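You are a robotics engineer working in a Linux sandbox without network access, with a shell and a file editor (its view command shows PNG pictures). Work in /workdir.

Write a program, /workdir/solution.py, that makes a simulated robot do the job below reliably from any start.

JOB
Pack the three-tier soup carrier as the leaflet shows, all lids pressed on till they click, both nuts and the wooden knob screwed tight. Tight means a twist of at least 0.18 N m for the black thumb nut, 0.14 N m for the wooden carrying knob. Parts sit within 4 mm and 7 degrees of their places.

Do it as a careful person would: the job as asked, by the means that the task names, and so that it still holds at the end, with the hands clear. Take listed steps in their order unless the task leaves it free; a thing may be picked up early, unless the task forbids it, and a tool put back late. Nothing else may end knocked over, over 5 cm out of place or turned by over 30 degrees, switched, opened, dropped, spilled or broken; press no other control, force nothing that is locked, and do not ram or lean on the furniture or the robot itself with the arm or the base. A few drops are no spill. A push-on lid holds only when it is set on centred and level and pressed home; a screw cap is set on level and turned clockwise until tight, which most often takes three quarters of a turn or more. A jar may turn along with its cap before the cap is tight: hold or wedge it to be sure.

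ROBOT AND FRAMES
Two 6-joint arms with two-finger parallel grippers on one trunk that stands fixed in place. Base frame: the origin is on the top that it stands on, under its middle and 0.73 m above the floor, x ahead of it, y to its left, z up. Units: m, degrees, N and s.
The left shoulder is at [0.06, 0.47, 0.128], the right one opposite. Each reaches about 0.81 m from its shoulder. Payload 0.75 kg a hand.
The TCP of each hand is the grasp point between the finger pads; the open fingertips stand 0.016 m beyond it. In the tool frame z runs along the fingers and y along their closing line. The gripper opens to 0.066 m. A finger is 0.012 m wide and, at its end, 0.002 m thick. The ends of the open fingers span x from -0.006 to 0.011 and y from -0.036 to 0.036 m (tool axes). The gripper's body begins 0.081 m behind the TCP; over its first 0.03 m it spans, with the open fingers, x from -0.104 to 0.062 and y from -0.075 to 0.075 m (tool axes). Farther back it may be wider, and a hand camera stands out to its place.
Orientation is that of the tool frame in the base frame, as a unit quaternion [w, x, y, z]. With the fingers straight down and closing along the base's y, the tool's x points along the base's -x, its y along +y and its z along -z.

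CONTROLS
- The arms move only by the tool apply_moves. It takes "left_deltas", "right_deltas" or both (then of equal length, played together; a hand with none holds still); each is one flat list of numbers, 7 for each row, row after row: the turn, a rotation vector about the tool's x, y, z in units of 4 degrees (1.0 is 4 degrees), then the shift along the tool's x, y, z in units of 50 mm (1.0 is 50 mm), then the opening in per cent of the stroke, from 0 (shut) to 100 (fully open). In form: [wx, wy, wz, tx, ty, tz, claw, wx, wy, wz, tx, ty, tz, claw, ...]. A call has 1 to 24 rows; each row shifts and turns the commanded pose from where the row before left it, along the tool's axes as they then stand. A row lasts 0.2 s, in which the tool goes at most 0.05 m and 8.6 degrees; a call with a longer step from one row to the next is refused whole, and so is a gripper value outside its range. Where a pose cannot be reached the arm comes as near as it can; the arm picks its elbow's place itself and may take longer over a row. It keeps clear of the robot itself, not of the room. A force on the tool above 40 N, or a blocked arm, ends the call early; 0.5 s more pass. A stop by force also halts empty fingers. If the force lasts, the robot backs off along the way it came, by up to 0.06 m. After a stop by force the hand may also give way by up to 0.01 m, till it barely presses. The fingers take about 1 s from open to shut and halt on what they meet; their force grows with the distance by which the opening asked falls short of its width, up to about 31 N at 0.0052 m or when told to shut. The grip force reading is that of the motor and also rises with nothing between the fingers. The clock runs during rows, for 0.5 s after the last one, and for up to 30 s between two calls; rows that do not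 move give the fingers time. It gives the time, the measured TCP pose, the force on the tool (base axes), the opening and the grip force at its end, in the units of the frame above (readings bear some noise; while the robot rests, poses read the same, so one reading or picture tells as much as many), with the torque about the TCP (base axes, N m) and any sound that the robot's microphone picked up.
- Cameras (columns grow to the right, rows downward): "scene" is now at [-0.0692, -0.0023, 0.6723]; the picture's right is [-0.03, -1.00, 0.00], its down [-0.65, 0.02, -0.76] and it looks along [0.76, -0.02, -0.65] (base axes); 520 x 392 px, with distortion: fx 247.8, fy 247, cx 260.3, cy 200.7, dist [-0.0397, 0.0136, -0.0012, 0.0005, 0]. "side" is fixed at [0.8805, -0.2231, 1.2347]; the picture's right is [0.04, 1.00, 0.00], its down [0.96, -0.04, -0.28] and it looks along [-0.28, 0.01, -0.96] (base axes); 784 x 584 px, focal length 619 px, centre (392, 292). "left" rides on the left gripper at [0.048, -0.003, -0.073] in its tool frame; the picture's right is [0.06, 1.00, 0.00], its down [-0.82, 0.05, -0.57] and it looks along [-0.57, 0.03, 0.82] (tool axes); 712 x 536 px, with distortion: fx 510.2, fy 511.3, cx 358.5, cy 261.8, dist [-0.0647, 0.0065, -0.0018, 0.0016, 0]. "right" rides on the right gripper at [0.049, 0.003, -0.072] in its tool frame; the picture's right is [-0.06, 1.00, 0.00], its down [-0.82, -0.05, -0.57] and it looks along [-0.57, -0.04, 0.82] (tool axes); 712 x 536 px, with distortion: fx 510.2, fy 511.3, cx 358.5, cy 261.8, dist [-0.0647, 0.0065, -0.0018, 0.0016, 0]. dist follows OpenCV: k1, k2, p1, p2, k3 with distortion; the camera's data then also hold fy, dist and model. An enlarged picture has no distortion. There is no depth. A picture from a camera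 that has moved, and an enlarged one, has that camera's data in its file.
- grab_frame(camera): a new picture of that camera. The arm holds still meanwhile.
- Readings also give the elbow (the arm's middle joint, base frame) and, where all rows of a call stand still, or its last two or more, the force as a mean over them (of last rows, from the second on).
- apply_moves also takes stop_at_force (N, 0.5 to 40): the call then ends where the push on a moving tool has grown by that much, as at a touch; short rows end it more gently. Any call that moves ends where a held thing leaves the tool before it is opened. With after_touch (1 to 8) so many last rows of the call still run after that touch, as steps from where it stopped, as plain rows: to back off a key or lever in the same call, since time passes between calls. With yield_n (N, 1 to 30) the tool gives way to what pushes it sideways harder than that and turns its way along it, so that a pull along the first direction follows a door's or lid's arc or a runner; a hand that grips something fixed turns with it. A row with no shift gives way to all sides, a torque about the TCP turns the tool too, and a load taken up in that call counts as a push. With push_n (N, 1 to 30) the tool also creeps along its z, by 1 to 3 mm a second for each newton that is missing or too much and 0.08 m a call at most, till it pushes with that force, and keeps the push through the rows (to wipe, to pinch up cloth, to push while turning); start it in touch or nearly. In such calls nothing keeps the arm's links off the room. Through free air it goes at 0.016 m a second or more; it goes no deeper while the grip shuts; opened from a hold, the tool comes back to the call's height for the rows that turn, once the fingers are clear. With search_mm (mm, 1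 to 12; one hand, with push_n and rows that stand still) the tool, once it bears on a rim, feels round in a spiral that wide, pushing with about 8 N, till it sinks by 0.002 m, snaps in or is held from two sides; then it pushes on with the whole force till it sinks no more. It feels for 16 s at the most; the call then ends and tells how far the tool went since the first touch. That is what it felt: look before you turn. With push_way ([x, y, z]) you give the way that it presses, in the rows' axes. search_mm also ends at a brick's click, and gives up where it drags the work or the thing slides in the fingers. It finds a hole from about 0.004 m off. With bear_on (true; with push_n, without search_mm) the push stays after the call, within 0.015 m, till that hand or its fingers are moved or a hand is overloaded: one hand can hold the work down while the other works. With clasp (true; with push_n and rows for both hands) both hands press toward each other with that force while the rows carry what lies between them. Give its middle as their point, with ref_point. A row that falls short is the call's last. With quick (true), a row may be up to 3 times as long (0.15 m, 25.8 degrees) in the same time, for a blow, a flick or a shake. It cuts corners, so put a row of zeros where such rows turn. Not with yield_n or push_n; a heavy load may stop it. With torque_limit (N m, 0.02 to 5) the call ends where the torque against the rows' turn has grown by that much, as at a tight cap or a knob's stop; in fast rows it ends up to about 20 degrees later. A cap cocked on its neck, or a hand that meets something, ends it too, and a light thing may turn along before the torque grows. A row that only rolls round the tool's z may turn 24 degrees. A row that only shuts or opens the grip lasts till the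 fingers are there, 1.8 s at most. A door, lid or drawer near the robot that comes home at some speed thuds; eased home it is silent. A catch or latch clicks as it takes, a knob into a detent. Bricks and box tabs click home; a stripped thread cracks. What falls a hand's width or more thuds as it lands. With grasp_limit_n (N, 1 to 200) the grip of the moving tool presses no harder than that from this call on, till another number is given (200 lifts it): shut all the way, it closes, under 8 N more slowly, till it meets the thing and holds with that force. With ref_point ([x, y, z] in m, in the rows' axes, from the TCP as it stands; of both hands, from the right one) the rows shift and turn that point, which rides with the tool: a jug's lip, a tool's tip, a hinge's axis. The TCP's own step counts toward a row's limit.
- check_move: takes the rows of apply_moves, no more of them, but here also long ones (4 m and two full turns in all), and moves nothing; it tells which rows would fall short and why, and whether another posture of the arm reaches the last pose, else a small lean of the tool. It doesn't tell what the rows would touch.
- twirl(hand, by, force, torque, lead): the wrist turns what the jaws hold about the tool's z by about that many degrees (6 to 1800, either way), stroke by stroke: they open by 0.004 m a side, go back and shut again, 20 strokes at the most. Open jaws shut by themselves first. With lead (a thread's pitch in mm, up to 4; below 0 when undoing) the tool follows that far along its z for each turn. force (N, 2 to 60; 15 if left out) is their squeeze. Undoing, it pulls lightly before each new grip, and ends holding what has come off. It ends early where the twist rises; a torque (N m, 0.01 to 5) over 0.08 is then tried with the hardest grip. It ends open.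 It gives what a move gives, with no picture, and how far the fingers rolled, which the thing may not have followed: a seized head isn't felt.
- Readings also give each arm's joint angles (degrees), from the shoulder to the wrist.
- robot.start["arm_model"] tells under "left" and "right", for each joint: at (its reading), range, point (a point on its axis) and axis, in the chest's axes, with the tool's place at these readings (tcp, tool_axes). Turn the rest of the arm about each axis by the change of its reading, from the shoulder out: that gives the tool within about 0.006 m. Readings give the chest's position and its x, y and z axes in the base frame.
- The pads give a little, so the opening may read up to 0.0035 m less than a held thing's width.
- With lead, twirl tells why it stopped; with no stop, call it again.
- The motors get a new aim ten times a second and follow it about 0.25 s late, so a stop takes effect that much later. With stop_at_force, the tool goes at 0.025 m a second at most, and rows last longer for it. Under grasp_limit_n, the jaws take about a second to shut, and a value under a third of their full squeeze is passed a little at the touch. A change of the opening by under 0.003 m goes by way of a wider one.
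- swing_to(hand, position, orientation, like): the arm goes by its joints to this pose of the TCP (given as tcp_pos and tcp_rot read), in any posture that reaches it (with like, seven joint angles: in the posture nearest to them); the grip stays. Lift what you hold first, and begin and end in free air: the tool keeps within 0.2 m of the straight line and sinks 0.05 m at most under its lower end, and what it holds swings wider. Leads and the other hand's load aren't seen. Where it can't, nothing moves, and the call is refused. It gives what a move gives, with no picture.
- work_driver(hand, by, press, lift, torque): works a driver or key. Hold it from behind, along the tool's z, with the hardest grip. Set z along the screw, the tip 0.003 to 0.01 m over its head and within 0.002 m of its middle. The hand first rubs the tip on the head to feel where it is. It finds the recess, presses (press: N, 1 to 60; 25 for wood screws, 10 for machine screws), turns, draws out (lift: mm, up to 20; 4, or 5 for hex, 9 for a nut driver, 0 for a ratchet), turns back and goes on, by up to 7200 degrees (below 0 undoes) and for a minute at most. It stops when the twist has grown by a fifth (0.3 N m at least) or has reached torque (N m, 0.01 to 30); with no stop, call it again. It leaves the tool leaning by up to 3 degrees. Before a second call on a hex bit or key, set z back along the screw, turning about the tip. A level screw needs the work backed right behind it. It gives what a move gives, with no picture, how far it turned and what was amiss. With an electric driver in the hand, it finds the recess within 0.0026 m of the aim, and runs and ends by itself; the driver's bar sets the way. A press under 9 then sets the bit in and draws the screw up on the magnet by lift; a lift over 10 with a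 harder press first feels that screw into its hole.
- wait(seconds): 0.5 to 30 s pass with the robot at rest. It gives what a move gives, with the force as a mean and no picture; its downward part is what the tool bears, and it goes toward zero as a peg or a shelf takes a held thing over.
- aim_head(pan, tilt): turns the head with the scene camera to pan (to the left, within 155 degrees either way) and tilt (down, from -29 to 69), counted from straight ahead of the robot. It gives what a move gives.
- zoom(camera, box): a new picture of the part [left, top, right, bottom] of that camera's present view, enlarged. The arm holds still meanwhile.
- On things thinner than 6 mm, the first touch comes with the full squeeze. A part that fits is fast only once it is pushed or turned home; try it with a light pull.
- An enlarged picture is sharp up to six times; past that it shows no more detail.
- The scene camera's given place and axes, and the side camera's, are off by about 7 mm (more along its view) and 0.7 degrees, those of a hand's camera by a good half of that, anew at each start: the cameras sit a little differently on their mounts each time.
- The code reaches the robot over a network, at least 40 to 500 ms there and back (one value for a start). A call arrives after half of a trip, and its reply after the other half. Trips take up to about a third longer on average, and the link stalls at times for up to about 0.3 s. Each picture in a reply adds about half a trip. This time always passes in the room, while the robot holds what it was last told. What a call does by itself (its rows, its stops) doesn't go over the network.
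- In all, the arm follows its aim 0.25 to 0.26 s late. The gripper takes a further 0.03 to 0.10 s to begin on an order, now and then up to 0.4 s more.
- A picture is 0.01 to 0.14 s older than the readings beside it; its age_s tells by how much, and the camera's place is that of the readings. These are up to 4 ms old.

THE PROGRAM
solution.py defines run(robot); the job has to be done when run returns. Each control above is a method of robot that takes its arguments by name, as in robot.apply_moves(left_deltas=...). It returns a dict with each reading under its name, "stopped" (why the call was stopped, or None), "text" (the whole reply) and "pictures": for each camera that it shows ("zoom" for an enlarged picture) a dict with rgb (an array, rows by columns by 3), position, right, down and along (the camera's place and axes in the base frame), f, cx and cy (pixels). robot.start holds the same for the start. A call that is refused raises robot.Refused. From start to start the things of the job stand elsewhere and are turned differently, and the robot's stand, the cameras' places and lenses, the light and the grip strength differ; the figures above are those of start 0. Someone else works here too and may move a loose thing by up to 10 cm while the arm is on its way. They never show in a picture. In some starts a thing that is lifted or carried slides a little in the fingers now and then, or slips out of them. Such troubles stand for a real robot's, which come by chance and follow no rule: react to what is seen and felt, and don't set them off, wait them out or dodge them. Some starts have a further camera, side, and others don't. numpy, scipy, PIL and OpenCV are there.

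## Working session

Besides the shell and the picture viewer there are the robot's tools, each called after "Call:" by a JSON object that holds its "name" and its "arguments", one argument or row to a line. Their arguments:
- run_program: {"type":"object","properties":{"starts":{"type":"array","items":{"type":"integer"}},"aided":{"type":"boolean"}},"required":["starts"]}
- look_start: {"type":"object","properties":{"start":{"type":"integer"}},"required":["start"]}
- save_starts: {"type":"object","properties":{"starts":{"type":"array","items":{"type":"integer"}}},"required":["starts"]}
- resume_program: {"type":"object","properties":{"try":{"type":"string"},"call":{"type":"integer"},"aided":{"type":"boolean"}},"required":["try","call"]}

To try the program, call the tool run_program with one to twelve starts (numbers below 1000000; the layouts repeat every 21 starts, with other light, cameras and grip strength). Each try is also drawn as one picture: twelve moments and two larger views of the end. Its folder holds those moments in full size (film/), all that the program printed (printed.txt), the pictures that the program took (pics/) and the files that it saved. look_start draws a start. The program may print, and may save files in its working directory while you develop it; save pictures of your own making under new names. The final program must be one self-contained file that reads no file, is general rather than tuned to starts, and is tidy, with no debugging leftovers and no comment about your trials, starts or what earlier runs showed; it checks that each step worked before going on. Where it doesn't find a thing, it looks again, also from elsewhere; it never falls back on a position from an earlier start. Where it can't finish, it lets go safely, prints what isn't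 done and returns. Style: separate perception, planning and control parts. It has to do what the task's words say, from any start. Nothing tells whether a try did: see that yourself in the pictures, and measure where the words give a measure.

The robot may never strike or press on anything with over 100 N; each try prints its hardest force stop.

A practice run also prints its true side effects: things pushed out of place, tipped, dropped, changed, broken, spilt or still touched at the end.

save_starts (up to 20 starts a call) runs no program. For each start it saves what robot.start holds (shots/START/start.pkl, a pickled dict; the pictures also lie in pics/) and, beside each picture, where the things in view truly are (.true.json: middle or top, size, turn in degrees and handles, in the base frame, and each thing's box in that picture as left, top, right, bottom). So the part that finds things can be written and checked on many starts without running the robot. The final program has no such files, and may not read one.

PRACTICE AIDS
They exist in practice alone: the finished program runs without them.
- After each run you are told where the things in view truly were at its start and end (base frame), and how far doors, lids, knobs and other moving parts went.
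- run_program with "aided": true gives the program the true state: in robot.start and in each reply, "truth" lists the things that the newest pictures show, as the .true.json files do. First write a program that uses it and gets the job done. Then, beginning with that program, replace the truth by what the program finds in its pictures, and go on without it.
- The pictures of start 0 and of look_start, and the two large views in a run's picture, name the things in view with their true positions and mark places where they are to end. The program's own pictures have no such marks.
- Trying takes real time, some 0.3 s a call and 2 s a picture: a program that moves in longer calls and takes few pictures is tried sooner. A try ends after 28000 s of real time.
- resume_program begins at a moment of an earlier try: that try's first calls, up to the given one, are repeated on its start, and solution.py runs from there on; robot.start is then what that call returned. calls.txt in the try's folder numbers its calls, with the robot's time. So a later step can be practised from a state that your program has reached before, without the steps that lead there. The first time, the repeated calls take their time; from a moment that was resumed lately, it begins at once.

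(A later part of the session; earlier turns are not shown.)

```bash
cd /workdir && grep -n "FASTEN" runs/041_start74/log.txt runs/041_start101/log.txt | cut -c1-140; W=150 ./lr 041 74 1020 1120; echo; W=150 ./lr 041 101 1095 1215
```

```text
runs/041_start74/log.txt:279:469 907s FASTEN pot lid right pitch 20 at [-2.9 0.0 36.8] cost 0.5 [421.2 17.6 76.5]
runs/041_start74/log.txt:323:536 1046s FASTEN pot lid right pitch 20 at [-2.9 0.0 36.8] cost 0.7 [419.6 -37.5 76.7]
runs/041_start74/log.txt:488:793 1540s FASTEN steel lid left pitch 38 at [-5.3 0.0 45.9] cost 0.6 [420.3 -10.9 146.5]
runs/041_start74/log.txt:549:876 1666s FASTEN nut left pitch 15 at [-2.8 0.0 22.7] cost 0.3 [421.4 63.0 182.0]
runs/041_start74/log.txt:665:1066 2009s FASTEN nut left pitch 15 at [-2.8 0.0 22.7] cost 0.4 [429.2 63.0 175.9]
runs/041_start101/log.txt:360:619 1240s FASTEN pot lid left pitch 20 at [-2.9 0.0 36.8] cost 0.4 [347.4 70.8 76.5]
runs/041_start101/log.txt:403:684 1370s FASTEN pot lid left pitch 20 at [-2.9 0.0 36.8] cost 0.6 [375.7 119.2 76.4]
runs/041_start101/log.txt:526:850 1641s FASTEN steel lid left pitch 10 at [-1.4 0.0 44.9] cost 0.7 [361.9 94.2 146.5]
runs/041_start101/log.txt:585:929 1773s FASTEN nut left pitch 0 at [-0.0 0.0 22.0] cost 0.3 [400.1 156.0 181.9]
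runs/041_start101/log.txt:668:1057 2030s FASTEN nut left pitch 9 at [-1.7 0.0 22.5] cost 0.3 [321.8 30.2 182.1]
runs/041_start101/log.txt:759:1199 2337s FASTEN nut right pitch 9 at [-1.7 0.0 22.5] cost 0.5 [314.6 -5.5 176.3]
runs/041_start101/log.txt:838:1320 2522s FASTEN knob left pitch 6 at [-0.6 0.0 27.4] cost 0.4 [346.7 61.0 181.8]
1021 stroke [-75.0 75.0] 14 0.14 -> 150 False [73.9 0.1 176.4] [421.1 -10.4]
1022 see left nut ok q0.67 v1.00 s0.7 [0.0 -0.2 -0.8 -0.1 0.1 -0.0] +3 yoke q0.66 v0.68 s6
1025 settle 1 [1.5 -0.8 11.0] -> [0.3 -0.8 -0.2]
1026 fingers [28.6]
1027 sink 1.0 [0.0 -0.0 0.0] F [-5.5 6.6 0.3]
1028 TEXT apply_moves ['stopped in row 10 (left hand): the torque grew by the amount asked
1030 stroke [-75.0 75.0] 14 0.14 -> 114 True [73.9 0.1 176.0] [421.4 -10.3]
1031 see left nut ok q0.73 v1.00 s1.0 [-0.2 -0.4 -0.1 0.1 0.5 0.0] +4
1032 see right nut ok q0.81 v0.82 s1.2 [1.2 5.5 -1.8 -0.1 -0.2 -0.0] +5
1035 settle 1 [-0.1 1.3 11.3] -> [0.6 -0.1 0.3]
1036 fingers [27.2]
1037 sink 1.0 [0.1 -0.0 0.0] F [-8.2 8.5 0.0]
1039 stroke [-25.0 25.0] 200 0.35 -> 46 False [73.6 0.1 175.9] [421.1 -10.3]
1040 see left nut ok q0.81 v1.00 s0.6 [-0.3 0.3 0.2 -0.0 0.1 0.0] +4
1043 settle 1 [0.3 -0.2 11.4] -> [0.6 -0.3 0.4]
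1044 fingers [26.9]
1045 sink 1.0 [0.0 -0.0 0.1] F [-5.9 8.2 0.5]
1047 stroke [-25.0 25.0] 200 0.35 -> 46 False [73.6 0.2 175.7] [421.2 -10.6]
1048 see left nut ok q0.81 v1.00 s0.4 [-0.2 0.2 0.3 -0.0 0.0 0.0] +4
1052 settle 2 [2.4 -0.5 11.9] -> [-0.1 0.4 -0.2]
1053 fingers [26.8]
1054 sink 1.0 [0.0 -0.0 0.1] F [-7.8 8.8 0.7]
1056 stroke [-25.0 25.0] 200 0.35 -> 46 False [73.6 0.2 175.7] [421.0 -10.7]
1057 see left nut ok q0.79 v1.00 s0.2 [-0.1 0.0 0.1 -0.1 0.1 -0.0] +4
1060 settle 1 [-5.9 1.4 11.7] -> [0.6 -0.1 1.3]
1061 fingers [34.8]
1062 UNABLE the fingers missed the nut ['fill', 'screw', 'f', 'stroke']
1066 FASTEN nut left pitch 15 at [-2.8 0.0 22.7] cost 0.4 [429.2 63.0 175.9]
1069 settle 1 [-0.5 1.0 11.5] -> [1.1 -0.1 -0.1]
1070 fingers [29.3]
1071 sink 1.0 [0.1 0.1 0.2] F [-7.1 8.6 -1.0]
1072 TEXT apply_moves ['stopped in row 11 (left hand): the held thing left the tool
1074 stroke [-70.0 75.0] 14 0.14 -> 127 False [73.6 0.3 175.7] [424.6 -10.6]
1075 see left nut BAD q0.05 v0.85 s1.0 [0.4 0.4 -0.4 -0.2 0.2 -0.1] +0 yoke q0.18 v0.76 s2 frame q0.21 v0.46 s3 steel lid q0.03 v0.47 s2
1076 see scene nut BAD q0.19 v1.00 s1.6 [-2.3 -1.3 2.8 0.6 -0.5 -0.2] +0 red tin q0.23 v0.37 s4 steel lid q0.14 v0.53 s1 yoke q0.19 v0.68 s3
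1077 see right nut BAD q0.11 v1.00 s0.7 [-0.9 -4.2 1.1 0.4 -0.1 0.0] +0 green tin q0.23 v0.30 s3 red tin q0.21 v0.35 s3 yoke q0.12 v0.85 s2 steel lid 
1078 see left nut BAD q0.06 v0.98 s1.9 [-0.7 -1.6 3.4 1.0 0.0 0.1] +0 yoke q0.18 v0.76 s2 frame q0.20 v0.46 s2 steel lid q0.06 v0.48 s3
1079 see scene nut ok q0.72 v1.00 s3.7 [16.5 -0.6 0.4 0.2 0.4 -0.2] +0 steel lid q0.15 v0.47 s1 yoke q0.19 v0.68 s3
1080 see right nut ok q0.69 v0.94 s4.8 [11.3 5.1 -10.9 -0.1 -0.4 -0.3] +0 red tin q0.22 v0.35 s3 yoke q0.12 v0.98 s1 steel lid q0.15 v0.67 s3 frame q0
1081 see left yoke ok q0.65 v0.79 s2.1 [-0.7 -0.8 -2.0 -1.1 -1.3 -3.4] +2 frame q0.40 v0.39 s2 nut q0.13 v1.00 s2
1082 see scene yoke ok q0.66 v0.86 s3.9 [0.2 2.0 1.4 0.6 0.9 -0.2] +4
1083 see right yoke ok q0.73 v0.91 s3.6 [0.7 2.6 -1.5 -0.5 -0.4 -0.3] +4 frame q0.46 v0.42 s3 nut q0.18 v0.81 s1
1088 settle 3 [5.3 19.6 11.2] -> [0.3 0.7 -0.4]
1089 fingers [28.2]
1090 sink 1.0 [0.0 -0.0 0.1] F [-9.7 10.0 -0.3]
1091 TEXT apply_moves ['stopped in row 9 (left hand): the held thing left the tool
1093 stroke [-70.0 75.0] 14 0.14 -> 88 False [73.8 -0.2 177.9] [433.8 -10.8]
1094 see left nut BAD q0.15 v0.86 s1.9 [0.2 -0.2 -1.7 0.8 0.8 0.0] +0 steel lid q0.12 v0.35 s3
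1095 see scene nut BAD q0.15 v0.29 s0.5 [0.8 -0.1 -0.7 0.3 -0.0 -0.0] +0 red tin q0.17 v0.42 s2 steel lid q0.17 v0.43 s1 yoke q0.16 v0.64 s3
1096 see right nut BAD q0.08 v0.69 s0.8 [-0.3 0.2 -0.5 0.2 -0.1 0.1] +0 green tin q0.13 v0.31 s2 red tin q0.14 v0.36 s1 yoke q0.12 v0.93 s4 steel lid 
1097 see left nut BAD q0.17 v0.79 s1.5 [-1.0 -0.5 -3.5 1.0 -0.0 0.2] +0 steel lid q0.09 v0.36 s2
1098 see scene nut BAD q0.11 v0.35 s0.8 [-2.2 -0.1 -0.0 -0.8 -0.4 0.1] +0 red tin q0.17 v0.41 s2 steel lid q0.16 v0.44 s1 yoke q0.16 v0.63 s3
1099 see right nut BAD q0.11 v0.87 s1.5 [-0.4 -3.9 -1.5 -0.7 -2.9 -0.1] +0 green tin q0.13 v0.30 s1 red tin q0.15 v0.35 s2 yoke q0.12 v0.92 s3 steel l
1099 UNABLE the nut is not where it was ['f', 'fill', 'screw', 'check_standing']
1102 see left nut BAD q0.07 v1.00 s1.2 [-0.6 -0.8 -3.7 0.3 0.8 0.0] +0 steel lid q0.17 v0.53 s4 yoke q0.10 v0.40 s1
1103 see scene nut BAD q0.13 v0.60 s0.8 [-1.8 -0.5 -0.8 1.5 -0.9 0.0] +0 red tin q0.16 v0.42 s1 steel lid q0.11 v0.74 s1 yoke q0.19 v0.66 s4
1104 see right nut BAD q0.17 v1.00 s1.9 [-3.6 1.1 -3.0 -0.7 0.6 0.2] +0 green tin q0.13 v0.31 s2 red tin q0.15 v0.34 s2 yoke q0.11 v0.92 s3 steel lid 
1105 see left nut ok q0.82 v1.00 s3.0 [24.6 -1.1 -3.0 -0.6 -0.7 -0.1] +0 steel lid q0.18 v0.54 s4 yoke q0.09 v0.41 s1
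1106 see scene nut BAD q0.00 v0.00 s0.0 [0.0 0.0 0.0 0.0 0.0 0.0] +0 steel lid q0.10 v0.75 s1 red tin q0.19 v0.34 s1 yoke q0.14 v0.75 s3
1107 see right nut ok q0.66 v0.84 s0.6 [1.0 4.3 -1.0 0.2 -0.0 0.4] +0 green tin q0.13 v0.31 s1 red tin q0.15 v0.36 s1 yoke q0.14 v0.94 s4 steel lid q0
1107 MOVE nut left pitch 30 at [-2.3 0.0 22.0] cost 0.3/2.7 [467.2 61.8 175.8] tilt 0 -> [443.0 62.7 180.9] SEAT
1109 see left nut ok q0.80 v0.97 s0.5 [0.8 -0.3 -0.4 -0.0 -0.0 0.0] +0 yoke q0.06 v0.32 s1 frame q0.37 v1.00 s2
1113 settle 2 [-0.1 0.3 2.0] -> [0.2 0.3 0.4]
1114 see left nut ok q0.77 v0.98 s0.7 [0.0 0.2 -0.2 0.1 0.1 0.1] +0
1116 settle 1 [0.7 -1.2 1.1] -> [-0.5 0.7 0.2]
1117 fingers [26.1]
1118 off [-3.3 -1.5 -17.7] dq [-0.2 1.1 0.9 -0.7 0.1 -0.3] q [-53.9 31.4 52.0 26.6 75.8 -45.2] F [-2.3 1.0 -14.0]
1119 UNABLE the left hand is held up ['lift', 'follow', 'f', 'expect']
1120 fingers [26.0]

1096 stroke [-155.0 155.0] 14 0.12 -> 310 False [-74.1 -0.6 180.5] [360.3 93.0]
1097 see left nut ok q0.53 v0.98 s1.3 [-0.3 0.3 -1.7 0.3 0.2 0.0] +2
1100 settle 1 [0.6 -0.7 11.5] -> [0.2 0.0 0.1]
1101 fingers [27.4]
1102 sink 1.0 [-0.0 -0.1 -0.1] F [1.6 -3.8 9.5]
1104 stroke [-155.0 155.0] 14 0.12 -> 310 False [-74.1 -0.5 179.8] [360.4 93.1]
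1105 see left nut ok q0.54 v0.98 s1.3 [-0.4 0.1 -1.9 -0.0 0.2 0.0] +2
1108 settle 1 [1.3 -0.4 10.8] -> [0.9 -0.1 0.9]
1109 fingers [27.4]
1110 sink 1.0 [0.0 -0.0 -0.0] F [-2.2 4.7 1.4]
1112 stroke [-155.0 155.0] 14 0.12 -> 310 False [-74.1 -0.5 178.9] [360.4 93.1]
1113 see left nut ok q0.54 v0.98 s1.5 [-0.1 0.2 -1.8 0.2 -0.4 0.0] +2
1116 settle 1 [0.5 -0.5 10.4] -> [-0.3 -0.3 0.4]
1117 fingers [27.4]
1118 sink 1.0 [0.0 -0.0 -0.1] F [-3.7 6.9 1.1]
1120 stroke [-155.0 155.0] 14 0.12 -> 310 False [-74.0 -0.5 177.9] [360.5 93.0]
1121 see left nut ok q0.53 v0.98 s1.3 [-0.1 0.0 -1.6 -0.2 -0.2 0.0] +2
1124 settle 1 [0.6 -0.5 12.0] -> [0.4 -0.3 0.4]
1125 fingers [27.4]
1126 sink 1.0 [-0.0 -0.1 -0.1] F [1.9 -3.6 9.2]
1128 stroke [-155.0 155.0] 14 0.12 -> 310 False [-74.0 -0.5 177.0] [360.6 93.0]
1129 see left nut ok q0.51 v0.98 s1.2 [-0.2 0.1 -1.6 0.2 0.1 -0.0] +2
1132 settle 1 [0.3 -1.3 11.5] -> [0.6 0.2 0.8]
1133 fingers [27.6]
1134 sink 1.0 [-0.1 -0.0 -0.0] F [-6.3 11.2 -0.2]
1135 TEXT apply_moves ['stopped in row 11 (left hand): the held thing left the tool
1137 stroke [-155.0 155.0] 14 0.12 -> 130 False [-74.0 -0.5 176.2] [360.6 93.1]
1138 see left nut BAD q0.17 v0.98 s2.8 [0.6 1.7 1.6 -0.6 0.5 0.0] +0
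1139 see scene nut BAD q0.24 v0.33 s0.5 [0.2 0.2 0.2 -0.3 -0.0 -0.0] +0 frame q0.26 v0.32 s4 nut q0.04 v0.80 s1 red tin q0.15 v0.34 s1 steel lid q0.18
1140 see right nut ok q0.71 v0.91 s2.9 [6.2 -6.8 -2.3 -0.3 -0.2 0.2] +0 frame q0.25 v0.65 s1 green tin q0.16 v0.34 s3 yoke q0.17 v0.75 s3 steel lid q0
1141 see left nut ok q0.83 v0.96 s3.7 [0.7 -13.4 2.9 -0.7 -0.0 0.1] +0
1142 see right nut ok q0.62 v1.00 s0.9 [-0.3 4.7 -1.1 0.2 -0.0 0.2] +0 frame q0.26 v0.66 s1 green tin q0.22 v0.46 s8 red tin q0.34 v0.34 s4 steel lid 
1142 UNABLE the frame is not where it was ['f', 'fill', 'screw', 'check_standing']
1145 see left frame ok q0.65 v0.27 s2.4 [0.2 0.3 0.2 0.1 0.0 0.6] +3 red tin q0.43 v0.60 s5 yoke q0.44 v0.78 s6 nut q0.17 v0.97 s2
1146 see scene frame ok q0.67 v0.38 s2.7 [-0.6 -0.0 0.5 0.1 0.0 0.3] +6 nut q0.01 v0.94 s1
1147 see right frame ok q0.72 v0.43 s3.8 [0.1 -0.7 0.4 -0.0 0.1 0.3] +4 yoke q0.41 v0.54 s4 nut q0.06 v1.00 s2
1147 MOVE nut right pitch 30 at [-2.3 0.0 22.0] cost 0.4/2.8 [335.3 3.3 176.2] tilt 0 -> [327.8 15.7 180.9] SEAT
1150 see right nut ok q0.57 v1.00 s4.9 [-7.1 12.1 -0.5 -0.7 0.3 -0.3] +5
1153 see right nut ok q0.69 v1.00 s1.4 [-0.2 1.6 -1.7 0.6 0.2 -0.4] +4
1155 fingers [26.2]
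1156 off [-3.2 -2.7 -13.1] dq [0.3 0.4 1.2 -0.6 0.2 0.3] q [60.5 20.4 68.7 2.4 62.0 -9.7] F [-7.6 -12.6 -17.0]
1157 UNABLE the right hand is held up ['lift', 'follow', 'f', 'expect']
1158 fingers [26.0]
1160 off [-2.1 -2.1 9.8] dq [0.1 -1.0 -0.2 0.1 0.8 -0.7] q [60.5 20.5 72.8 2.5 57.8 -9.9] F [-6.0 -10.6 3.6]
1160 letgo [-2.0 -2.0 9.8] tilt 0
1165 see left nut ok q0.74 v0.94 s4.6 [-7.8 -12.9 -0.9 0.5 -0.1 -0.1] +0 yoke q0.22 v0.35 s2
1166 see scene nut ok q0.84 v0.75 s0.9 [3.2 -0.4 -4.0 0.2 -0.3 0.3] +0 red tin q0.09 v0.37 s1 frame q0.20 v0.30 s3 steel lid q0.12 v0.62 s1 yoke q0.35
1166 MOVE nut right pitch 20 at [-0.9 0.0 21.7] cost 0.4/2.8 [319.5 3.4 175.9] tilt 0 -> [327.8 15.6 180.9] SEAT
1169 see right nut ok q0.62 v1.00 s1.0 [0.4 0.7 -0.6 0.5 0.4 -0.6] +0 yoke q0.50 v0.63 s8 steel lid q0.12 v0.56 s2 frame q0.21 v0.32 s3 nut q0.13 v0.8
1172 see right nut ok q0.62 v1.00 s0.3 [-0.0 0.0 -0.1 -0.0 0.1 -0.1] +0 yoke q0.49 v0.63 s8 steel lid q0.11 v0.52 s1 nut q0.16 v0.83 s1
1174 fingers [26.9]
1175 off [-0.5 -1.6 -18.7] dq [-0.0 1.3 1.0 -0.0 0.2 0.2] q [62.8 24.4 59.3 -3.7 76.3 8.5] F [-2.3 -7.2 -19.3]
1176 UNABLE the right hand is held up ['lift', 'follow', 'f', 'expect']
1177 fingers [26.9]
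1179 letgo [-0.6 -3.8 5.6] tilt 0
1184 see left nut ok q0.74 v1.00 s4.4 [-4.6 -8.1 -0.1 -0.6 0.1 0.1] +0 frame q0.00 v0.40 s0
1185 see scene nut ok q0.82 v0.55 s0.9 [-0.3 -0.2 0.1 0.4 -0.5 0.7] +0 red tin q0.07 v0.31 s1 steel lid q0.05 v0.48 s0 yoke q0.40 v0.46 s4
1185 MOVE nut left pitch 30 at [-2.3 0.0 22.0] cost 0.3/2.7 [314.7 -5.6 176.2] tilt 0 -> [327.8 15.6 180.9] SEAT
1187 see left nut ok q0.72 v0.97 s0.5 [-0.4 -0.4 -0.4 0.0 -0.1 0.1] +0 frame q0.03 v1.00 s0
1187 UNABLE the frame is not where it was ['f', 'take', 'inspect', 'check_standing']
1189 see left frame BAD q0.09 v0.32 s3.5 [-0.6 -3.9 -0.2 4.3 -2.9 2.7] +1 red tin q0.09 v0.46 s2 steel lid q0.42 v0.69 s4 yoke q0.35 v0.77 s3 nut q0.7
1190 see scene frame BAD q0.21 v0.41 s3.7 [-3.1 -0.8 0.6 4.6 -3.5 3.8] +1 blue tin q0.06 v0.30 s1 red tin q0.31 v0.61 s6 steel lid q0.44 v0.79 s6 yoke
1191 see right frame BAD q0.26 v0.22 s4.6 [-7.8 -4.3 -1.4 -0.2 -1.0 -2.3] +0 steel lid q0.21 v0.39 s3 yoke q0.40 v0.39 s2
1192 see left frame BAD q0.70 v0.30 s6.4 [3.7 1.1 -0.8 0.3 -0.6 1.1] +3 red tin q0.34 v0.46 s2 yoke q0.42 v0.70 s2
1193 see scene frame ok q0.68 v0.36 s2.0 [0.7 0.4 -0.2 0.0 -0.1 0.0] +6 steel lid q0.73 v0.74 s5
1194 see right frame BAD q0.65 v0.25 s6.1 [2.1 -1.6 0.8 -0.0 -0.3 -0.1] +1
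1197 see right nut ok q0.57 v0.97 s1.1 [0.1 0.7 -0.5 0.1 0.4 -0.2] +5 frame q0.65 v0.34 s6
1199 FASTEN nut right pitch 9 at [-1.7 0.0 22.5] cost 0.5 [314.6 -5.5 176.3]
1202 settle 1 [0.9 0.8 11.2] -> [0.4 0.5 -0.9]
1203 fingers [26.9]
1204 sink 1.0 [-0.1 -0.0 0.0] F [-6.1 -10.4 1.1]
1205 TEXT apply_moves ['stopped in row 3 (right hand): the torque grew by the amount asked
1207 stroke [-150.0 155.0] 14 0.12 -> 6 True [-72.8 -1.0 175.6] [345.1 60.4]
1208 see right nut ok q0.56 v1.00 s2.4 [-1.1 0.5 -0.5 0.1 0.1 -0.3] +2
1209 see scene nut ok q0.83 v0.73 s0.6 [2.1 -0.2 -2.4 -0.0 -0.2 -0.0] +7
1210 see left nut ok q0.69 v0.67 s1.0 [-0.1 -3.5 -1.4 0.0 0.0 0.0] +4 yoke q0.46 v0.76 s4
1213 settle 1 [1.9 0.2 11.5] -> [-0.3 0.2 -0.9]
1214 fingers [27.1]
1215 sink 1.0 [0.1 -0.0 -0.1] F [1.3 2.1 9.0]
```

```bash
cd /workdir && wc -l src/*.py && cat src/k_skills.py
```

```text
   318 src/a_geometry.py
   114 src/b_kinematics.py
   128 src/c_parts.py
   356 src/d_vision.py
   221 src/e_belief.py
   342 src/f_world.py
   191 src/g_paths.py
   572 src/h_grips.py
   210 src/i_control.py
   167 src/j_looking.py
   433 src/k_skills.py
   137 src/l_job.py
  3189 total
from j_looking import *

# =============================================================================
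# Control: taking, placing, pressing and screwing
# =============================================================================

SQUEEZES = {ROLL: 3, POT: 14, PHIAL: 14}
HOVER, PROBE = 3 * MM, 3.5 * MM
GROPING = ((0, 0), (0, 0), (0, 0), (1, 0), (-1, 0), (0, 0.8), (0, -0.8), (0, 0), (2, 0), (-2, 0))
# A slanted hand creeps forward as it sinks.
CREEP = 0.9 * MM
PRESSING_FORCES = (10, 15, 20, 25, 29, 32)
TIGHTENING_TORQUES = {NUT: 0.27, KNOB: 0.22}
THREAD_TURN = 6.1 * 2 * np.pi
SLANT_DRAG = 0.15


def guide_points(thing):
    """The points of a held thing that have to meet their places, in the tool frame."""
    reach = ROD_X * MM if thing.kind.period and thing.kind is not SPOON else 0
    return apply(thing.relative, [[reach, 0, 0], [-reach, 0, 0]])


def height_over(thing, place):
    return (apply(thing.parent.pose, guide_points(thing))[:, 2] - place.pose[2, 3]).max()


def fits_grip(kind, grip, opening):
    """Tells whether shut fingers stand as they do around such a thing."""
    least = 0.6 * grip.width if kind is ROLL else max(grip.width - 6 * MM, 0.4 * grip.width)
    return least < opening < grip.width + 4 * MM


class Worker:
    """The skills of the hands. Each one checks its result, and raises Unable where that is not as it should be."""

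    def __init__(self, robot):
        self.driver = Driver(robot)
        self.looker = Looker(self.driver)
        self.world, self.filter, self.hands = self.driver.world, self.driver.world.filter, self.driver.hands

    def check(self, hand, thing, spread, all_eyes=False):
        """Looks at a thing that may have moved by spread, and then allows for more; tells whether it was found."""
        verdicts = []
        for stretch in (1, 4):
            if SURE not in verdicts:
                self.filter.loosen(thing, stretch * spread)
                verdicts.append(self.looker.look(thing, hand, all_eyes or stretch > 1))
        return max(verdicts) != MISSING

    def check_held(self, hand, spread, all_eyes=False):
        if not fits_grip(hand.held.kind, hand.grip, hand.arm.opening) or not self.check(hand, hand.held, spread, all_eyes):
            raise Unable(f"the {hand.held.name} is not in the hand as it should be")

    def check_standing(self, hand, thing, spread, all_eyes=False):
        if not self.check(hand, thing, spread, all_eyes):
            self.looker.strays.add(thing)
        if self.looker.strays:
            raise Unable(f"the {next(iter(self.looker.strays)).name} is not where it was")

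    def inspect(self, hand, thing, tool, spread, all_eyes=False):
        """Takes the open hand, turned about as the tool pose, to where it sees a thing well, and checks the thing."""
        self.looker.go_to_any(hand, viewpoints(self.world, hand.arm, thing, tool))
        self.check_standing(hand, thing, spread, all_eyes)

    def reach_for(self, hand, thing, end, opening):
        """Brings the open fingers down around a thing, with a last look on the way."""
        hand.opening, grip = opening, inverse(thing.pose) @ end.tool
        self.driver.travel(hand, shifted(end.tool, end.rise * UP))
        for rise in (min(end.rise, 0.025), 0):
            tool = shifted(end.tool, apply(thing.pose @ grip, PAD) - apply(end.tool, PAD) + rise * UP)
            self.driver.slide(hand, tool)
            self.driver.settle(hand, tool, [PAD], (1.8 if rise and end.cost < 1.2 else 1.1) * MM)
            if rise and thing.kind in SMALL_KINDS:
                self.check_standing(hand, thing, sigmas(0.3, 0.1, 0.1, 0.1))

    def take(self, move):
        thing, grip, hand = move.thing, move.grip, self.hands[move.arm]
        self.looker.use(hand)
        self.inspect(hand, thing, move.take.tool, sigmas(0.7, 0.1, 0.2, 0.7))
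        thing.grips_tried.append(move.way)
        end = plan_end(self.world, hand.arm, thing, likenesses(thing.kind, thing.pose), grip, move.spread)
        if end is NO_END:
            raise Unable(f"there is no room or reach for the hand at the {thing.name}")
        self.reach_for(hand, thing, end, grip.width + move.spread)
        if thing.kind is ROLL:
            self.driver.fix_aim(hand)
        elif thing.kind is SPOON and thing.toppled:
            self.driver.sink(hand, TIP_HEIGHT + 2 * MM)
        self.driver.set_fingers([hand], 0, SQUEEZES.get(thing.kind, 200))
        if not fits_grip(thing.kind, grip, hand.arm.opening):
            self.driver.set_fingers([hand], grip.width + move.spread)
            self.looker.strays.add(thing)
            if len(thing.grips_tried) % 3 == 0 and not thing.parent:
                thing.lose()
            raise Unable(f"the fingers missed the {thing.name}")
        self.note_grasp(hand, thing, grip)
        hand.origin = end._replace(tool=hand.arm.pose)
        self.driver.lift(hand, end.tool[2, 3] + end.rise)
        self.check_held(hand, sigmas(1, 1, 2.5, 2.5) * (1 if thing.kind in SMALL_KINDS else 1.4), thing.kind not in SMALL_KINDS)
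        return hand

    def note_grasp(self, hand, thing, grip):
        """From now on the thing rides with the hand, drawn to the middle between the fingers."""
        self.filter.attach(thing, hand.arm)
        thing.relative = nearest_likeness(thing.kind, thing.relative, inverse(grip.tool))
        thing.relative = shifted(thing.relative, apply(thing.relative @ grip.tool, PAD) * [0, -1, 0])
        thing.guise = squashed(ROLL, hand.arm.opening) if thing.kind is ROLL else {SPOON: SPOON_HANDLE}.get(thing.kind)
        hand.held, hand.grip, thing.seated = thing, grip, False
        hand.arm.load = (thing.kind.mass, apply(thing.relative, thing.kind.shape.middle))

    def note_release(self, hand, base):
        self.filter.attach(hand.held, base)
        hand.held.guise = hand.held = hand.grip = hand.arm.load = None

    def holding(self, hand, pose):
        """The tool pose that has the held thing at a pose; where the arm has no room for that, as askew as it hangs."""
        thing, room = hand.held, Room(self.world, hand.arm, with_other_arm=False)
        for skew, needed in ((np.eye(3), MM), ((hand.grip.tool @ thing.relative)[:3, :3], -3 * MM)):
            tool = pose @ make_pose(axes=skew) @ inverse(thing.relative)
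            if room.around_links(posture_for(hand.arm, tool)) > needed:
                return tool
        raise Unable(f"there is no room for the arm as the {thing.name} lies in the hand")

    def hover(self, hand, gate):
        """The tool pose that has the held thing just over a gate."""
        thing, arm = hand.held, hand.arm
        q = posture_for(arm, self.holding(hand, nearest_likeness(thing.kind, gate.pose, thing.pose)))
        tool = arm.tool(arm.lowered(q, -HOVER))
        return shifted(tool, -CREEP * tool[:3, 2] * [1, 1, 0])

    def lower(self, hand, place, level):
        """Lowers the held thing to a level above a place, or until it bears on something."""
        for _ in range(2):
            if height_over(hand.held, place) > level + 0.7 * MM:
                self.driver.sink(hand, height_over(hand.held, place) - level)

    def pass_gate(self, hand, gate, aside):
        """Lines the held thing up over an edge, or so many plays aside, and lowers it past; tells whether it went."""
        thing, across = hand.held, unit(hand.arm.pose[:3, 1] * [1, 1, 0])
        tool = shifted(self.hover(hand, gate), gate.play * (aside[0] * np.cross(UP, across) + aside[1] * across))
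        self.driver.settle(hand, tool, guide_points(thing), 0.35 * gate.play)
        self.lower(hand, gate, -PROBE)
        self.check_held(hand, sigmas(0.7, 1, 1.5, 1), thing.kind not in SMALL_KINDS)
        below = height_over(thing, gate) + thing.kind.foot * tilt_of(inverse(gate.pose) @ thing.pose) < -0.3 * PROBE
        if below and norm((thing.pose - gate.pose)[:2, 3]) < gate.play + 4.2 * MM:
            return True
        self.driver.sink(hand, height_over(thing, gate) - HOVER - MM)
        self.filter.loosen(gate.base, sigmas(0.5, 0.05, 0.1, 0.1))
        return False

    def grope(self, hand, gate):
        """Tries a gate here and there. Where it is hard to hit, the other hand looks on from two sides."""
        for attempt, aside in enumerate(GROPING):
            watched = attempt == 2 or hand.held.kind is SPOON
            for share in (1, 0.3)[:1 + watched]:
                if watched:
                    self.looker.watch(hand)
                self.check_held(hand, share * sigmas(0.3, 0.3, 0.4, 0.4), True)
            if self.pass_gate(hand, gate, aside):
                return
        raise Unable(f"the {hand.held.name} does not go in")

    def insert(self, hand, end, seat, drop):
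        """Lowers the held thing through the gates of its seat, and lets it go at drop above that."""
        thing = hand.held
        self.driver.travel(hand, self.holding(hand, shifted(end.tool @ thing.relative, end.rise * UP)))
        self.check_held(hand, sigmas(0.7, 0.7, 1.2, 1.2), True)
        if any(seat.base.rides_on(stray) for stray in self.looker.strays):
            raise Unable("the carrier is not where it was")
        for gate in seat.gates:
            if gate.pose[2, 3] > seat.pose[2, 3] + drop + MM:
                self.driver.slide(hand, shifted(self.hover(hand, gate), HOVER * UP))
                self.grope(hand, gate)
        tool = self.holding(hand, shifted(nearest_likeness(thing.kind, seat.pose, thing.pose), drop * UP))
        if hand.arm.pose[2, 3] > tool[2, 3] + 0.035:
            self.driver.slide(hand, shifted(tool, HOVER * UP), 0.35)
        if seat.proud:
            self.lower(hand, seat, drop - 0.5 * MM)
        else:
            self.driver.settle(hand, tool, guide_points(thing), 0.8 * MM if drop else seat.play, MM, 8 if drop else 2)
        self.let_go(hand, shifted(seat.pose, seat.proud * UP), seat.base if seat.base.seated else None)
        if thing.kind is ROLL:
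            self.centre(hand, thing, seat)
        self.leave(hand, thing, end)

    def centre(self, hand, roll, seat):
        """Shifts a roll that lies under the open fingers to the middle of its compartment, without pressing it down."""
        for tolerance in np.array([2.3, 2.7]) * MM:
            if not self.check(hand, roll, sigmas(1.8, 0.3, 1, 1), True):
                return
            miss = norm((seat.pose - roll.pose)[:2, 3])
            if not tolerance < miss < 0.01 or tilt_of(roll.pose) > 15 * DEG:
                return
            if (tool := plan_regrip(self.world, hand.arm, roll, miss > tolerance + 0.8 * MM)) is None:
                return
            self.driver.settle(hand, tool, [PAD], MM, MM, 3)
            grip = Grip(make_pose(UP * 0.018, (inverse(roll.pose) @ hand.arm.pose)[:3, :3]), 0.037, 0, 0)
            self.driver.fix_aim(hand)
            self.driver.set_fingers([hand], 0, SQUEEZES[ROLL])
            if not fits_grip(ROLL, grip, hand.arm.opening):
                return self.driver.set_fingers([hand], grip.width + SPREAD_TO_LEAVE)
            self.note_grasp(hand, roll, grip)
            tool = shifted(hand.arm.pose, [*(seat.pose - roll.pose)[:2, 3], 1.5 * MM])
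            self.driver.settle(hand, tool, guide_points(roll), 0.7 * MM, 2 * MM, 5)
            self.let_go(hand, seat.pose, seat.base)

    def approach(self, thing):
        """Brings a hand to where it can press or turn a part home; returns it with its grip and end."""
        cost, arm, grip, end = best_fastening(self.world, thing.kind, thing.pose)
        if cost == np.inf:
            raise Unable(f"no hand can fasten the {thing.name}")
        hand = self.hands[arm]
        if hand not in self.looker.busy:
            self.looker.use(hand)
            self.inspect(hand, thing, end.tool, sigmas(0.3, 0.3, 0.3, 0.3))
        hand.opening = grip.width + SPREAD_TO_TWIST if grip.width else 4 * MM
        self.driver.travel(hand, shifted(end.tool, end.rise * UP))
        self.driver.slide(hand, end.tool)
        return hand, grip, end

    def withdraw(self, hand, end, seat):
        """Takes the hand off a part that it has fastened, and looks how that sits."""
        self.driver.lift(hand, end.tool[2, 3] + end.rise)
        self.filter.loosen(self.world.of(FRAME)[0], sigmas(0.5, 0.01, 0.01, 0.3))
        self.inspect(hand, seat.part, end.tool, sigmas(1, 1.5, 1.5, 1), True)

    def press(self, seat):
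        """Presses a lid with the fingertips, ever harder until it clicks."""
        lid, clicks = seat.part, self.driver.clicks
        hand, _, end = self.approach(lid)
        self.driver.settle(hand, end.tool, [TIP], 1.2 * MM)
        self.driver.sink(hand, 5 * MM)
        for force in PRESSING_FORCES:
            if self.driver.clicks == clicks:
                self.driver.push(hand, force)
        if self.driver.clicks > clicks:
            lid.relative = make_pose([*lid.relative[:2, 3], seat.relative[2, 3]])
        self.driver.fix_aim(hand)
        self.withdraw(hand, end, seat)

    def wind(self, hand, tool):
        """Raises the open fingers clear of the yoke, and rolls the wrist to where it is in a tool pose."""
        self.driver.rise(hand, tool[2, 3] + 0.012 - hand.arm.pose[2, 3])
        self.driver.roll(hand, posture_for(hand.arm, tool)[5] - hand.arm.q[5], 20 * DEG)

    def stroke(self, hand, thing, grip, tool, span, squeeze, torque, pace):
        """Grips a screwed part anew, turns it over a span of the wrist's roll or up to a torque, and lets go.

        Returns how far the wrist rolled, and whether it was the torque that stopped it.
        """
        start = tool @ make_pose(axes=rot_z(span[0]))
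        self.wind(hand, start)
        self.driver.settle(hand, start, [PAD], MM)
        self.driver.set_fingers([hand], 0, squeeze)
        gripped, before = fits_grip(thing.kind, grip, hand.arm.opening), hand.arm.q[5]
        if gripped:
            self.driver.sink(hand, MM)
            stopped = self.driver.roll(hand, min(span[1] - span[0], (MOST_ROWS - 1) * pace), pace, torque_limit=torque)
        self.driver.set_fingers([hand], grip.width + SPREAD_TO_TWIST)
        if not gripped:
            raise Unable(f"the fingers missed the {thing.name}")
        if stopped:
            self.driver.fix_aim(hand)
        return hand.arm.q[5] - before, "torque" in (stopped or "")

    def follow_carrier(self, hand, seat):
        """Where a part that is on its stud seems to have moved aside, finds out how the whole carrier has moved."""
        frame, yoke = self.world.of(FRAME, YOKE)
        aside = (seat.part.pose - seat.pose)[:3, 3] * [1, 1, 0]
        if norm(aside) > 4 * MM:
            frame.relative = shifted(frame.relative, aside)
            seat.part.relative = make_pose([*seat.relative[:2, 3], seat.part.relative[2, 3]])
            self.filter.forget(seat.part, sigmas(0.2, 0.7, 0.7, 0.1))
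            self.filter.loosen(frame, sigmas(0.6, 0, 0, 0.5) * norm(aside) / MM)
            self.looker.look(yoke, hand, True)

    def screw(self, seat):
        """Runs a nut or the knob down with a light grip and tightens it with a hard one; tells whether it is tight."""
        thing = seat.part
        hand, grip, end = self.approach(thing)
        offset, room = end.tool[:3, 3] - thing.pose[:3, 3], Room(self.world, hand.arm)
        drag, stops = np.sin(tilt_of(end.tool)) * SLANT_DRAG, []
        most = seat.turned + 1.6 * THREAD_TURN
        while stops[-3:] != [True] * 3 and seat.turned < most:
            tool, nearly_tight = make_pose(thing.pose[:3, 3] + offset, end.tool[:3, :3]), any(stops[-3:])
            span = stroke_range(room, tool, hand.opening, 0.1 if seat.turned < np.pi else 0.15 if nearly_tight else 0.25)
            if nearly_tight or seat.turned > 1.25 * THREAD_TURN:
                effort = (200, TIGHTENING_TORQUES[thing.kind] + 2 * drag, (2 if nearly_tight else 8) * DEG)
            else:
                effort = (14, 0.1 + drag, 13.5 * DEG)
            if nearly_tight:
                span = np.clip(span, -25 * DEG, 25 * DEG)
            rolled, stopped = self.stroke(hand, thing, grip, tool, span, *effort)
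            seat.turned += max(rolled, 10 * DEG)
            stops.append(stopped)
            carrier_spread = sigmas(2, 0.01, 0.01, 2.5) if stopped or nearly_tight else sigmas(0.6, 0.01, 0.01, 0.4)
            self.filter.loosen(self.world.of(FRAME)[0], carrier_spread)
            self.check_standing(hand, thing, sigmas(0.2, 0.7, 0.7, 0.1), stopped)
            if seat.turned > 0.5 * THREAD_TURN:
                self.follow_carrier(hand, seat)
        self.wind(hand, end.tool)
        self.withdraw(hand, end, seat)
        return seat.holds_part() and any(stops)

    def let_go(self, hand, place, base=None):
        """Opens the fingers. The thing is taken to come to rest level with a place."""
        thing = hand.held
        if thing.kind is ROLL or not hand.aim_known:
            self.driver.fix_aim(hand)
        self.driver.set_fingers([hand], hand.grip.width + SPREAD_TO_LEAVE)
        self.note_release(hand, base)
        pose = make_pose([*thing.pose[:2, 3], place[2, 3]], nearest_likeness(thing.kind, place, thing.pose)[:3, :3])
        thing.relative = inverse(base.pose) @ pose if base else pose

    def leave(self, hand, thing, end):
        """Takes the open fingers up from around a thing, and checks how that has come to rest."""
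        self.driver.rise(hand, 0.012)
        self.driver.lift(hand, end.tool[2, 3] + end.rise)
        self.inspect(hand, thing, end.tool, sigmas(1.5, 1, 1.5, 1.5), True)
        self.looker.use(hand)

    def put_down(self, hand, end):
        """Sets the held thing down at a resting place."""
        thing, goal = hand.held, end.tool @ hand.held.relative
        if thing.kind is SPOON and tilt_of(goal) < 45 * DEG:
            return self.insert(hand, end, spoon_seat(self.world.of(HOLDER)[0], (0, 0, 0)), 4 * MM)
        self.driver.travel(hand, shifted(end.tool, end.rise * UP))
        self.check(hand, thing, sigmas(1, 1, 1.5, 1.5))
        self.driver.slide(hand, shifted(goal, -0.5 * MM * UP) @ inverse(thing.relative), 0.35)
        slouch = hand.grip.slouch
        self.let_go(hand, shifted(goal @ make_pose(axes=rot_y(-slouch)), -UP * thing.kind.foot * np.sin(slouch)))
        self.leave(hand, thing, end)

    def carry(self, frame, station):
        """Lifts the frame by its rods with both hands, and sets it down at the station."""
        grips = {self.hands[arm]: grip for arm, grip in plan_carry(self.world, frame, station)[1].items()}
        if not grips:
            raise Unable("the hands cannot take the frame")
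        self.looker.busy = set(grips)
        for hand, grip in grips.items():
            self.inspect(hand, frame, frame.pose @ grip.tool, sigmas(0.7, 0.1, 0.05, 0.7))
        for hand, grip in grips.items():
            self.reach_for(hand, frame, End(0, frame.pose @ grip.tool, ROD_RISE), 0.035)
        try:
            self.driver.set_fingers(grips, 0)
            if not all(fits_grip(FRAME, grip, hand.arm.opening) for hand, grip in grips.items()):
                raise Unable("the fingers missed the frame")
            legs = carrying_legs(grips, frame.pose, station)
            for hand in grips:
                hand.arm.load = (FRAME.mass / 2, PAD)
            self.driver.follow(legs, 0.35)
            frame.relative = station
        finally:
            for hand in grips:
                hand.arm.load = None
            self.driver.relax(grips)
            self.driver.set_fingers(grips, 0.04)
        for hand in grips:
            self.driver.lift(hand, hand.arm.pose[2, 3] + ROD_RISE)
        for hand, grip in grips.items():
            self.inspect(hand, frame, frame.pose @ grip.tool, sigmas(2, 0.1, 0.05, 1.5))

    def look_again(self, thing):
        """Looks from other sides at where a thing was believed to be; tells whether it is there after all."""
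        for hand in sorted(self.hands.values(), key=lambda hand: norm(hand.arm.chain.shoulder - thing.middle)):
            self.looker.use(hand)
            above = make_pose(thing.middle, next(lookouts_on(hand, thing.middle[:2]))[:3, :3])
            if self.looker.go_to_any(hand, viewpoints(self.world, hand.arm, thing, above)):
                return self.check(hand, thing, sigmas(2, 1, 2, 2), True)
        return False

    def put_back(self, hand):
        """Lets go of a thing that has hardly left its place."""
        self.looker.strays.add(hand.held)
        self.driver.fix_aim(hand)
        self.driver.slide(hand, hand.origin.tool, 0.3)
        self.let_go(hand, hand.origin.tool @ hand.held.relative)

    def note_loss(self, hand):
        """What slips out while the hand is still above its place is first looked for there."""
        thing, place = hand.held, hand.origin.tool @ hand.held.relative
        hand.opening = hand.grip.width + SPREAD_TO_LEAVE
        self.note_release(hand, None)
        self.looker.strays.add(thing)
        if norm((thing.pose - place)[:2, 3]) < 0.01:
            thing.relative = place
        else:
            thing.lose()

    def free_hands(self):
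        """Takes the hands up from whatever they are at, and puts down what they hold."""
        for hand in list(self.looker.busy):
            if thing := hand.held:
                self.driver.set_fingers([hand], 0, SQUEEZES.get(thing.kind, 200))
                if not fits_grip(thing.kind, hand.grip, hand.arm.opening):
                    self.note_loss(hand)
                elif norm((hand.arm.pose - hand.origin.tool)[:3, 3]) < 0.022:
                    self.put_back(hand)
            self.driver.lift(hand, hand.arm.pose[2, 3] + clearing_rise(Room(self.world, hand.arm), hand.load))
        for hand in list(self.looker.busy):
            if hand.held:
                self.looker.use(hand)
                end = plan_rest(self.world, hand.arm, hand.held, hand.grip)
                self.put_down(hand, end if end.cost < 5 else hand.origin)

    def let_go_here(self, hand):
        """Lowers a held thing until it is about to meet something, and opens the fingers."""
        self.driver.fix_aim(hand)
        self.driver.slide(hand, shifted(hand.arm.pose, -free_descent(Room(self.world, hand.arm), hand.load) * UP), 0.3)
        self.let_go(hand, hand.held.pose)

    def stand_clear(self):
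        """Leaves the hands empty and away from the work."""
        for attempt in range(4):
            with contextlib.suppress(Unable):
                for hand in self.hands.values():
                    if hand.held and attempt > 1:
                        self.let_go_here(hand)
                self.free_hands()
                for hand in list(self.looker.busy):
                    self.looker.park(hand)
                return

    def recover(self):
        """After a mishap: frees the hands, and finds whatever has strayed."""
        self.free_hands()
        while self.looker.strays:
            thing = next(iter(self.looker.strays))
            if thing.found and not self.look_again(thing):
                thing.lose()
            if not thing.found:
                self.looker.find_again(thing)
```

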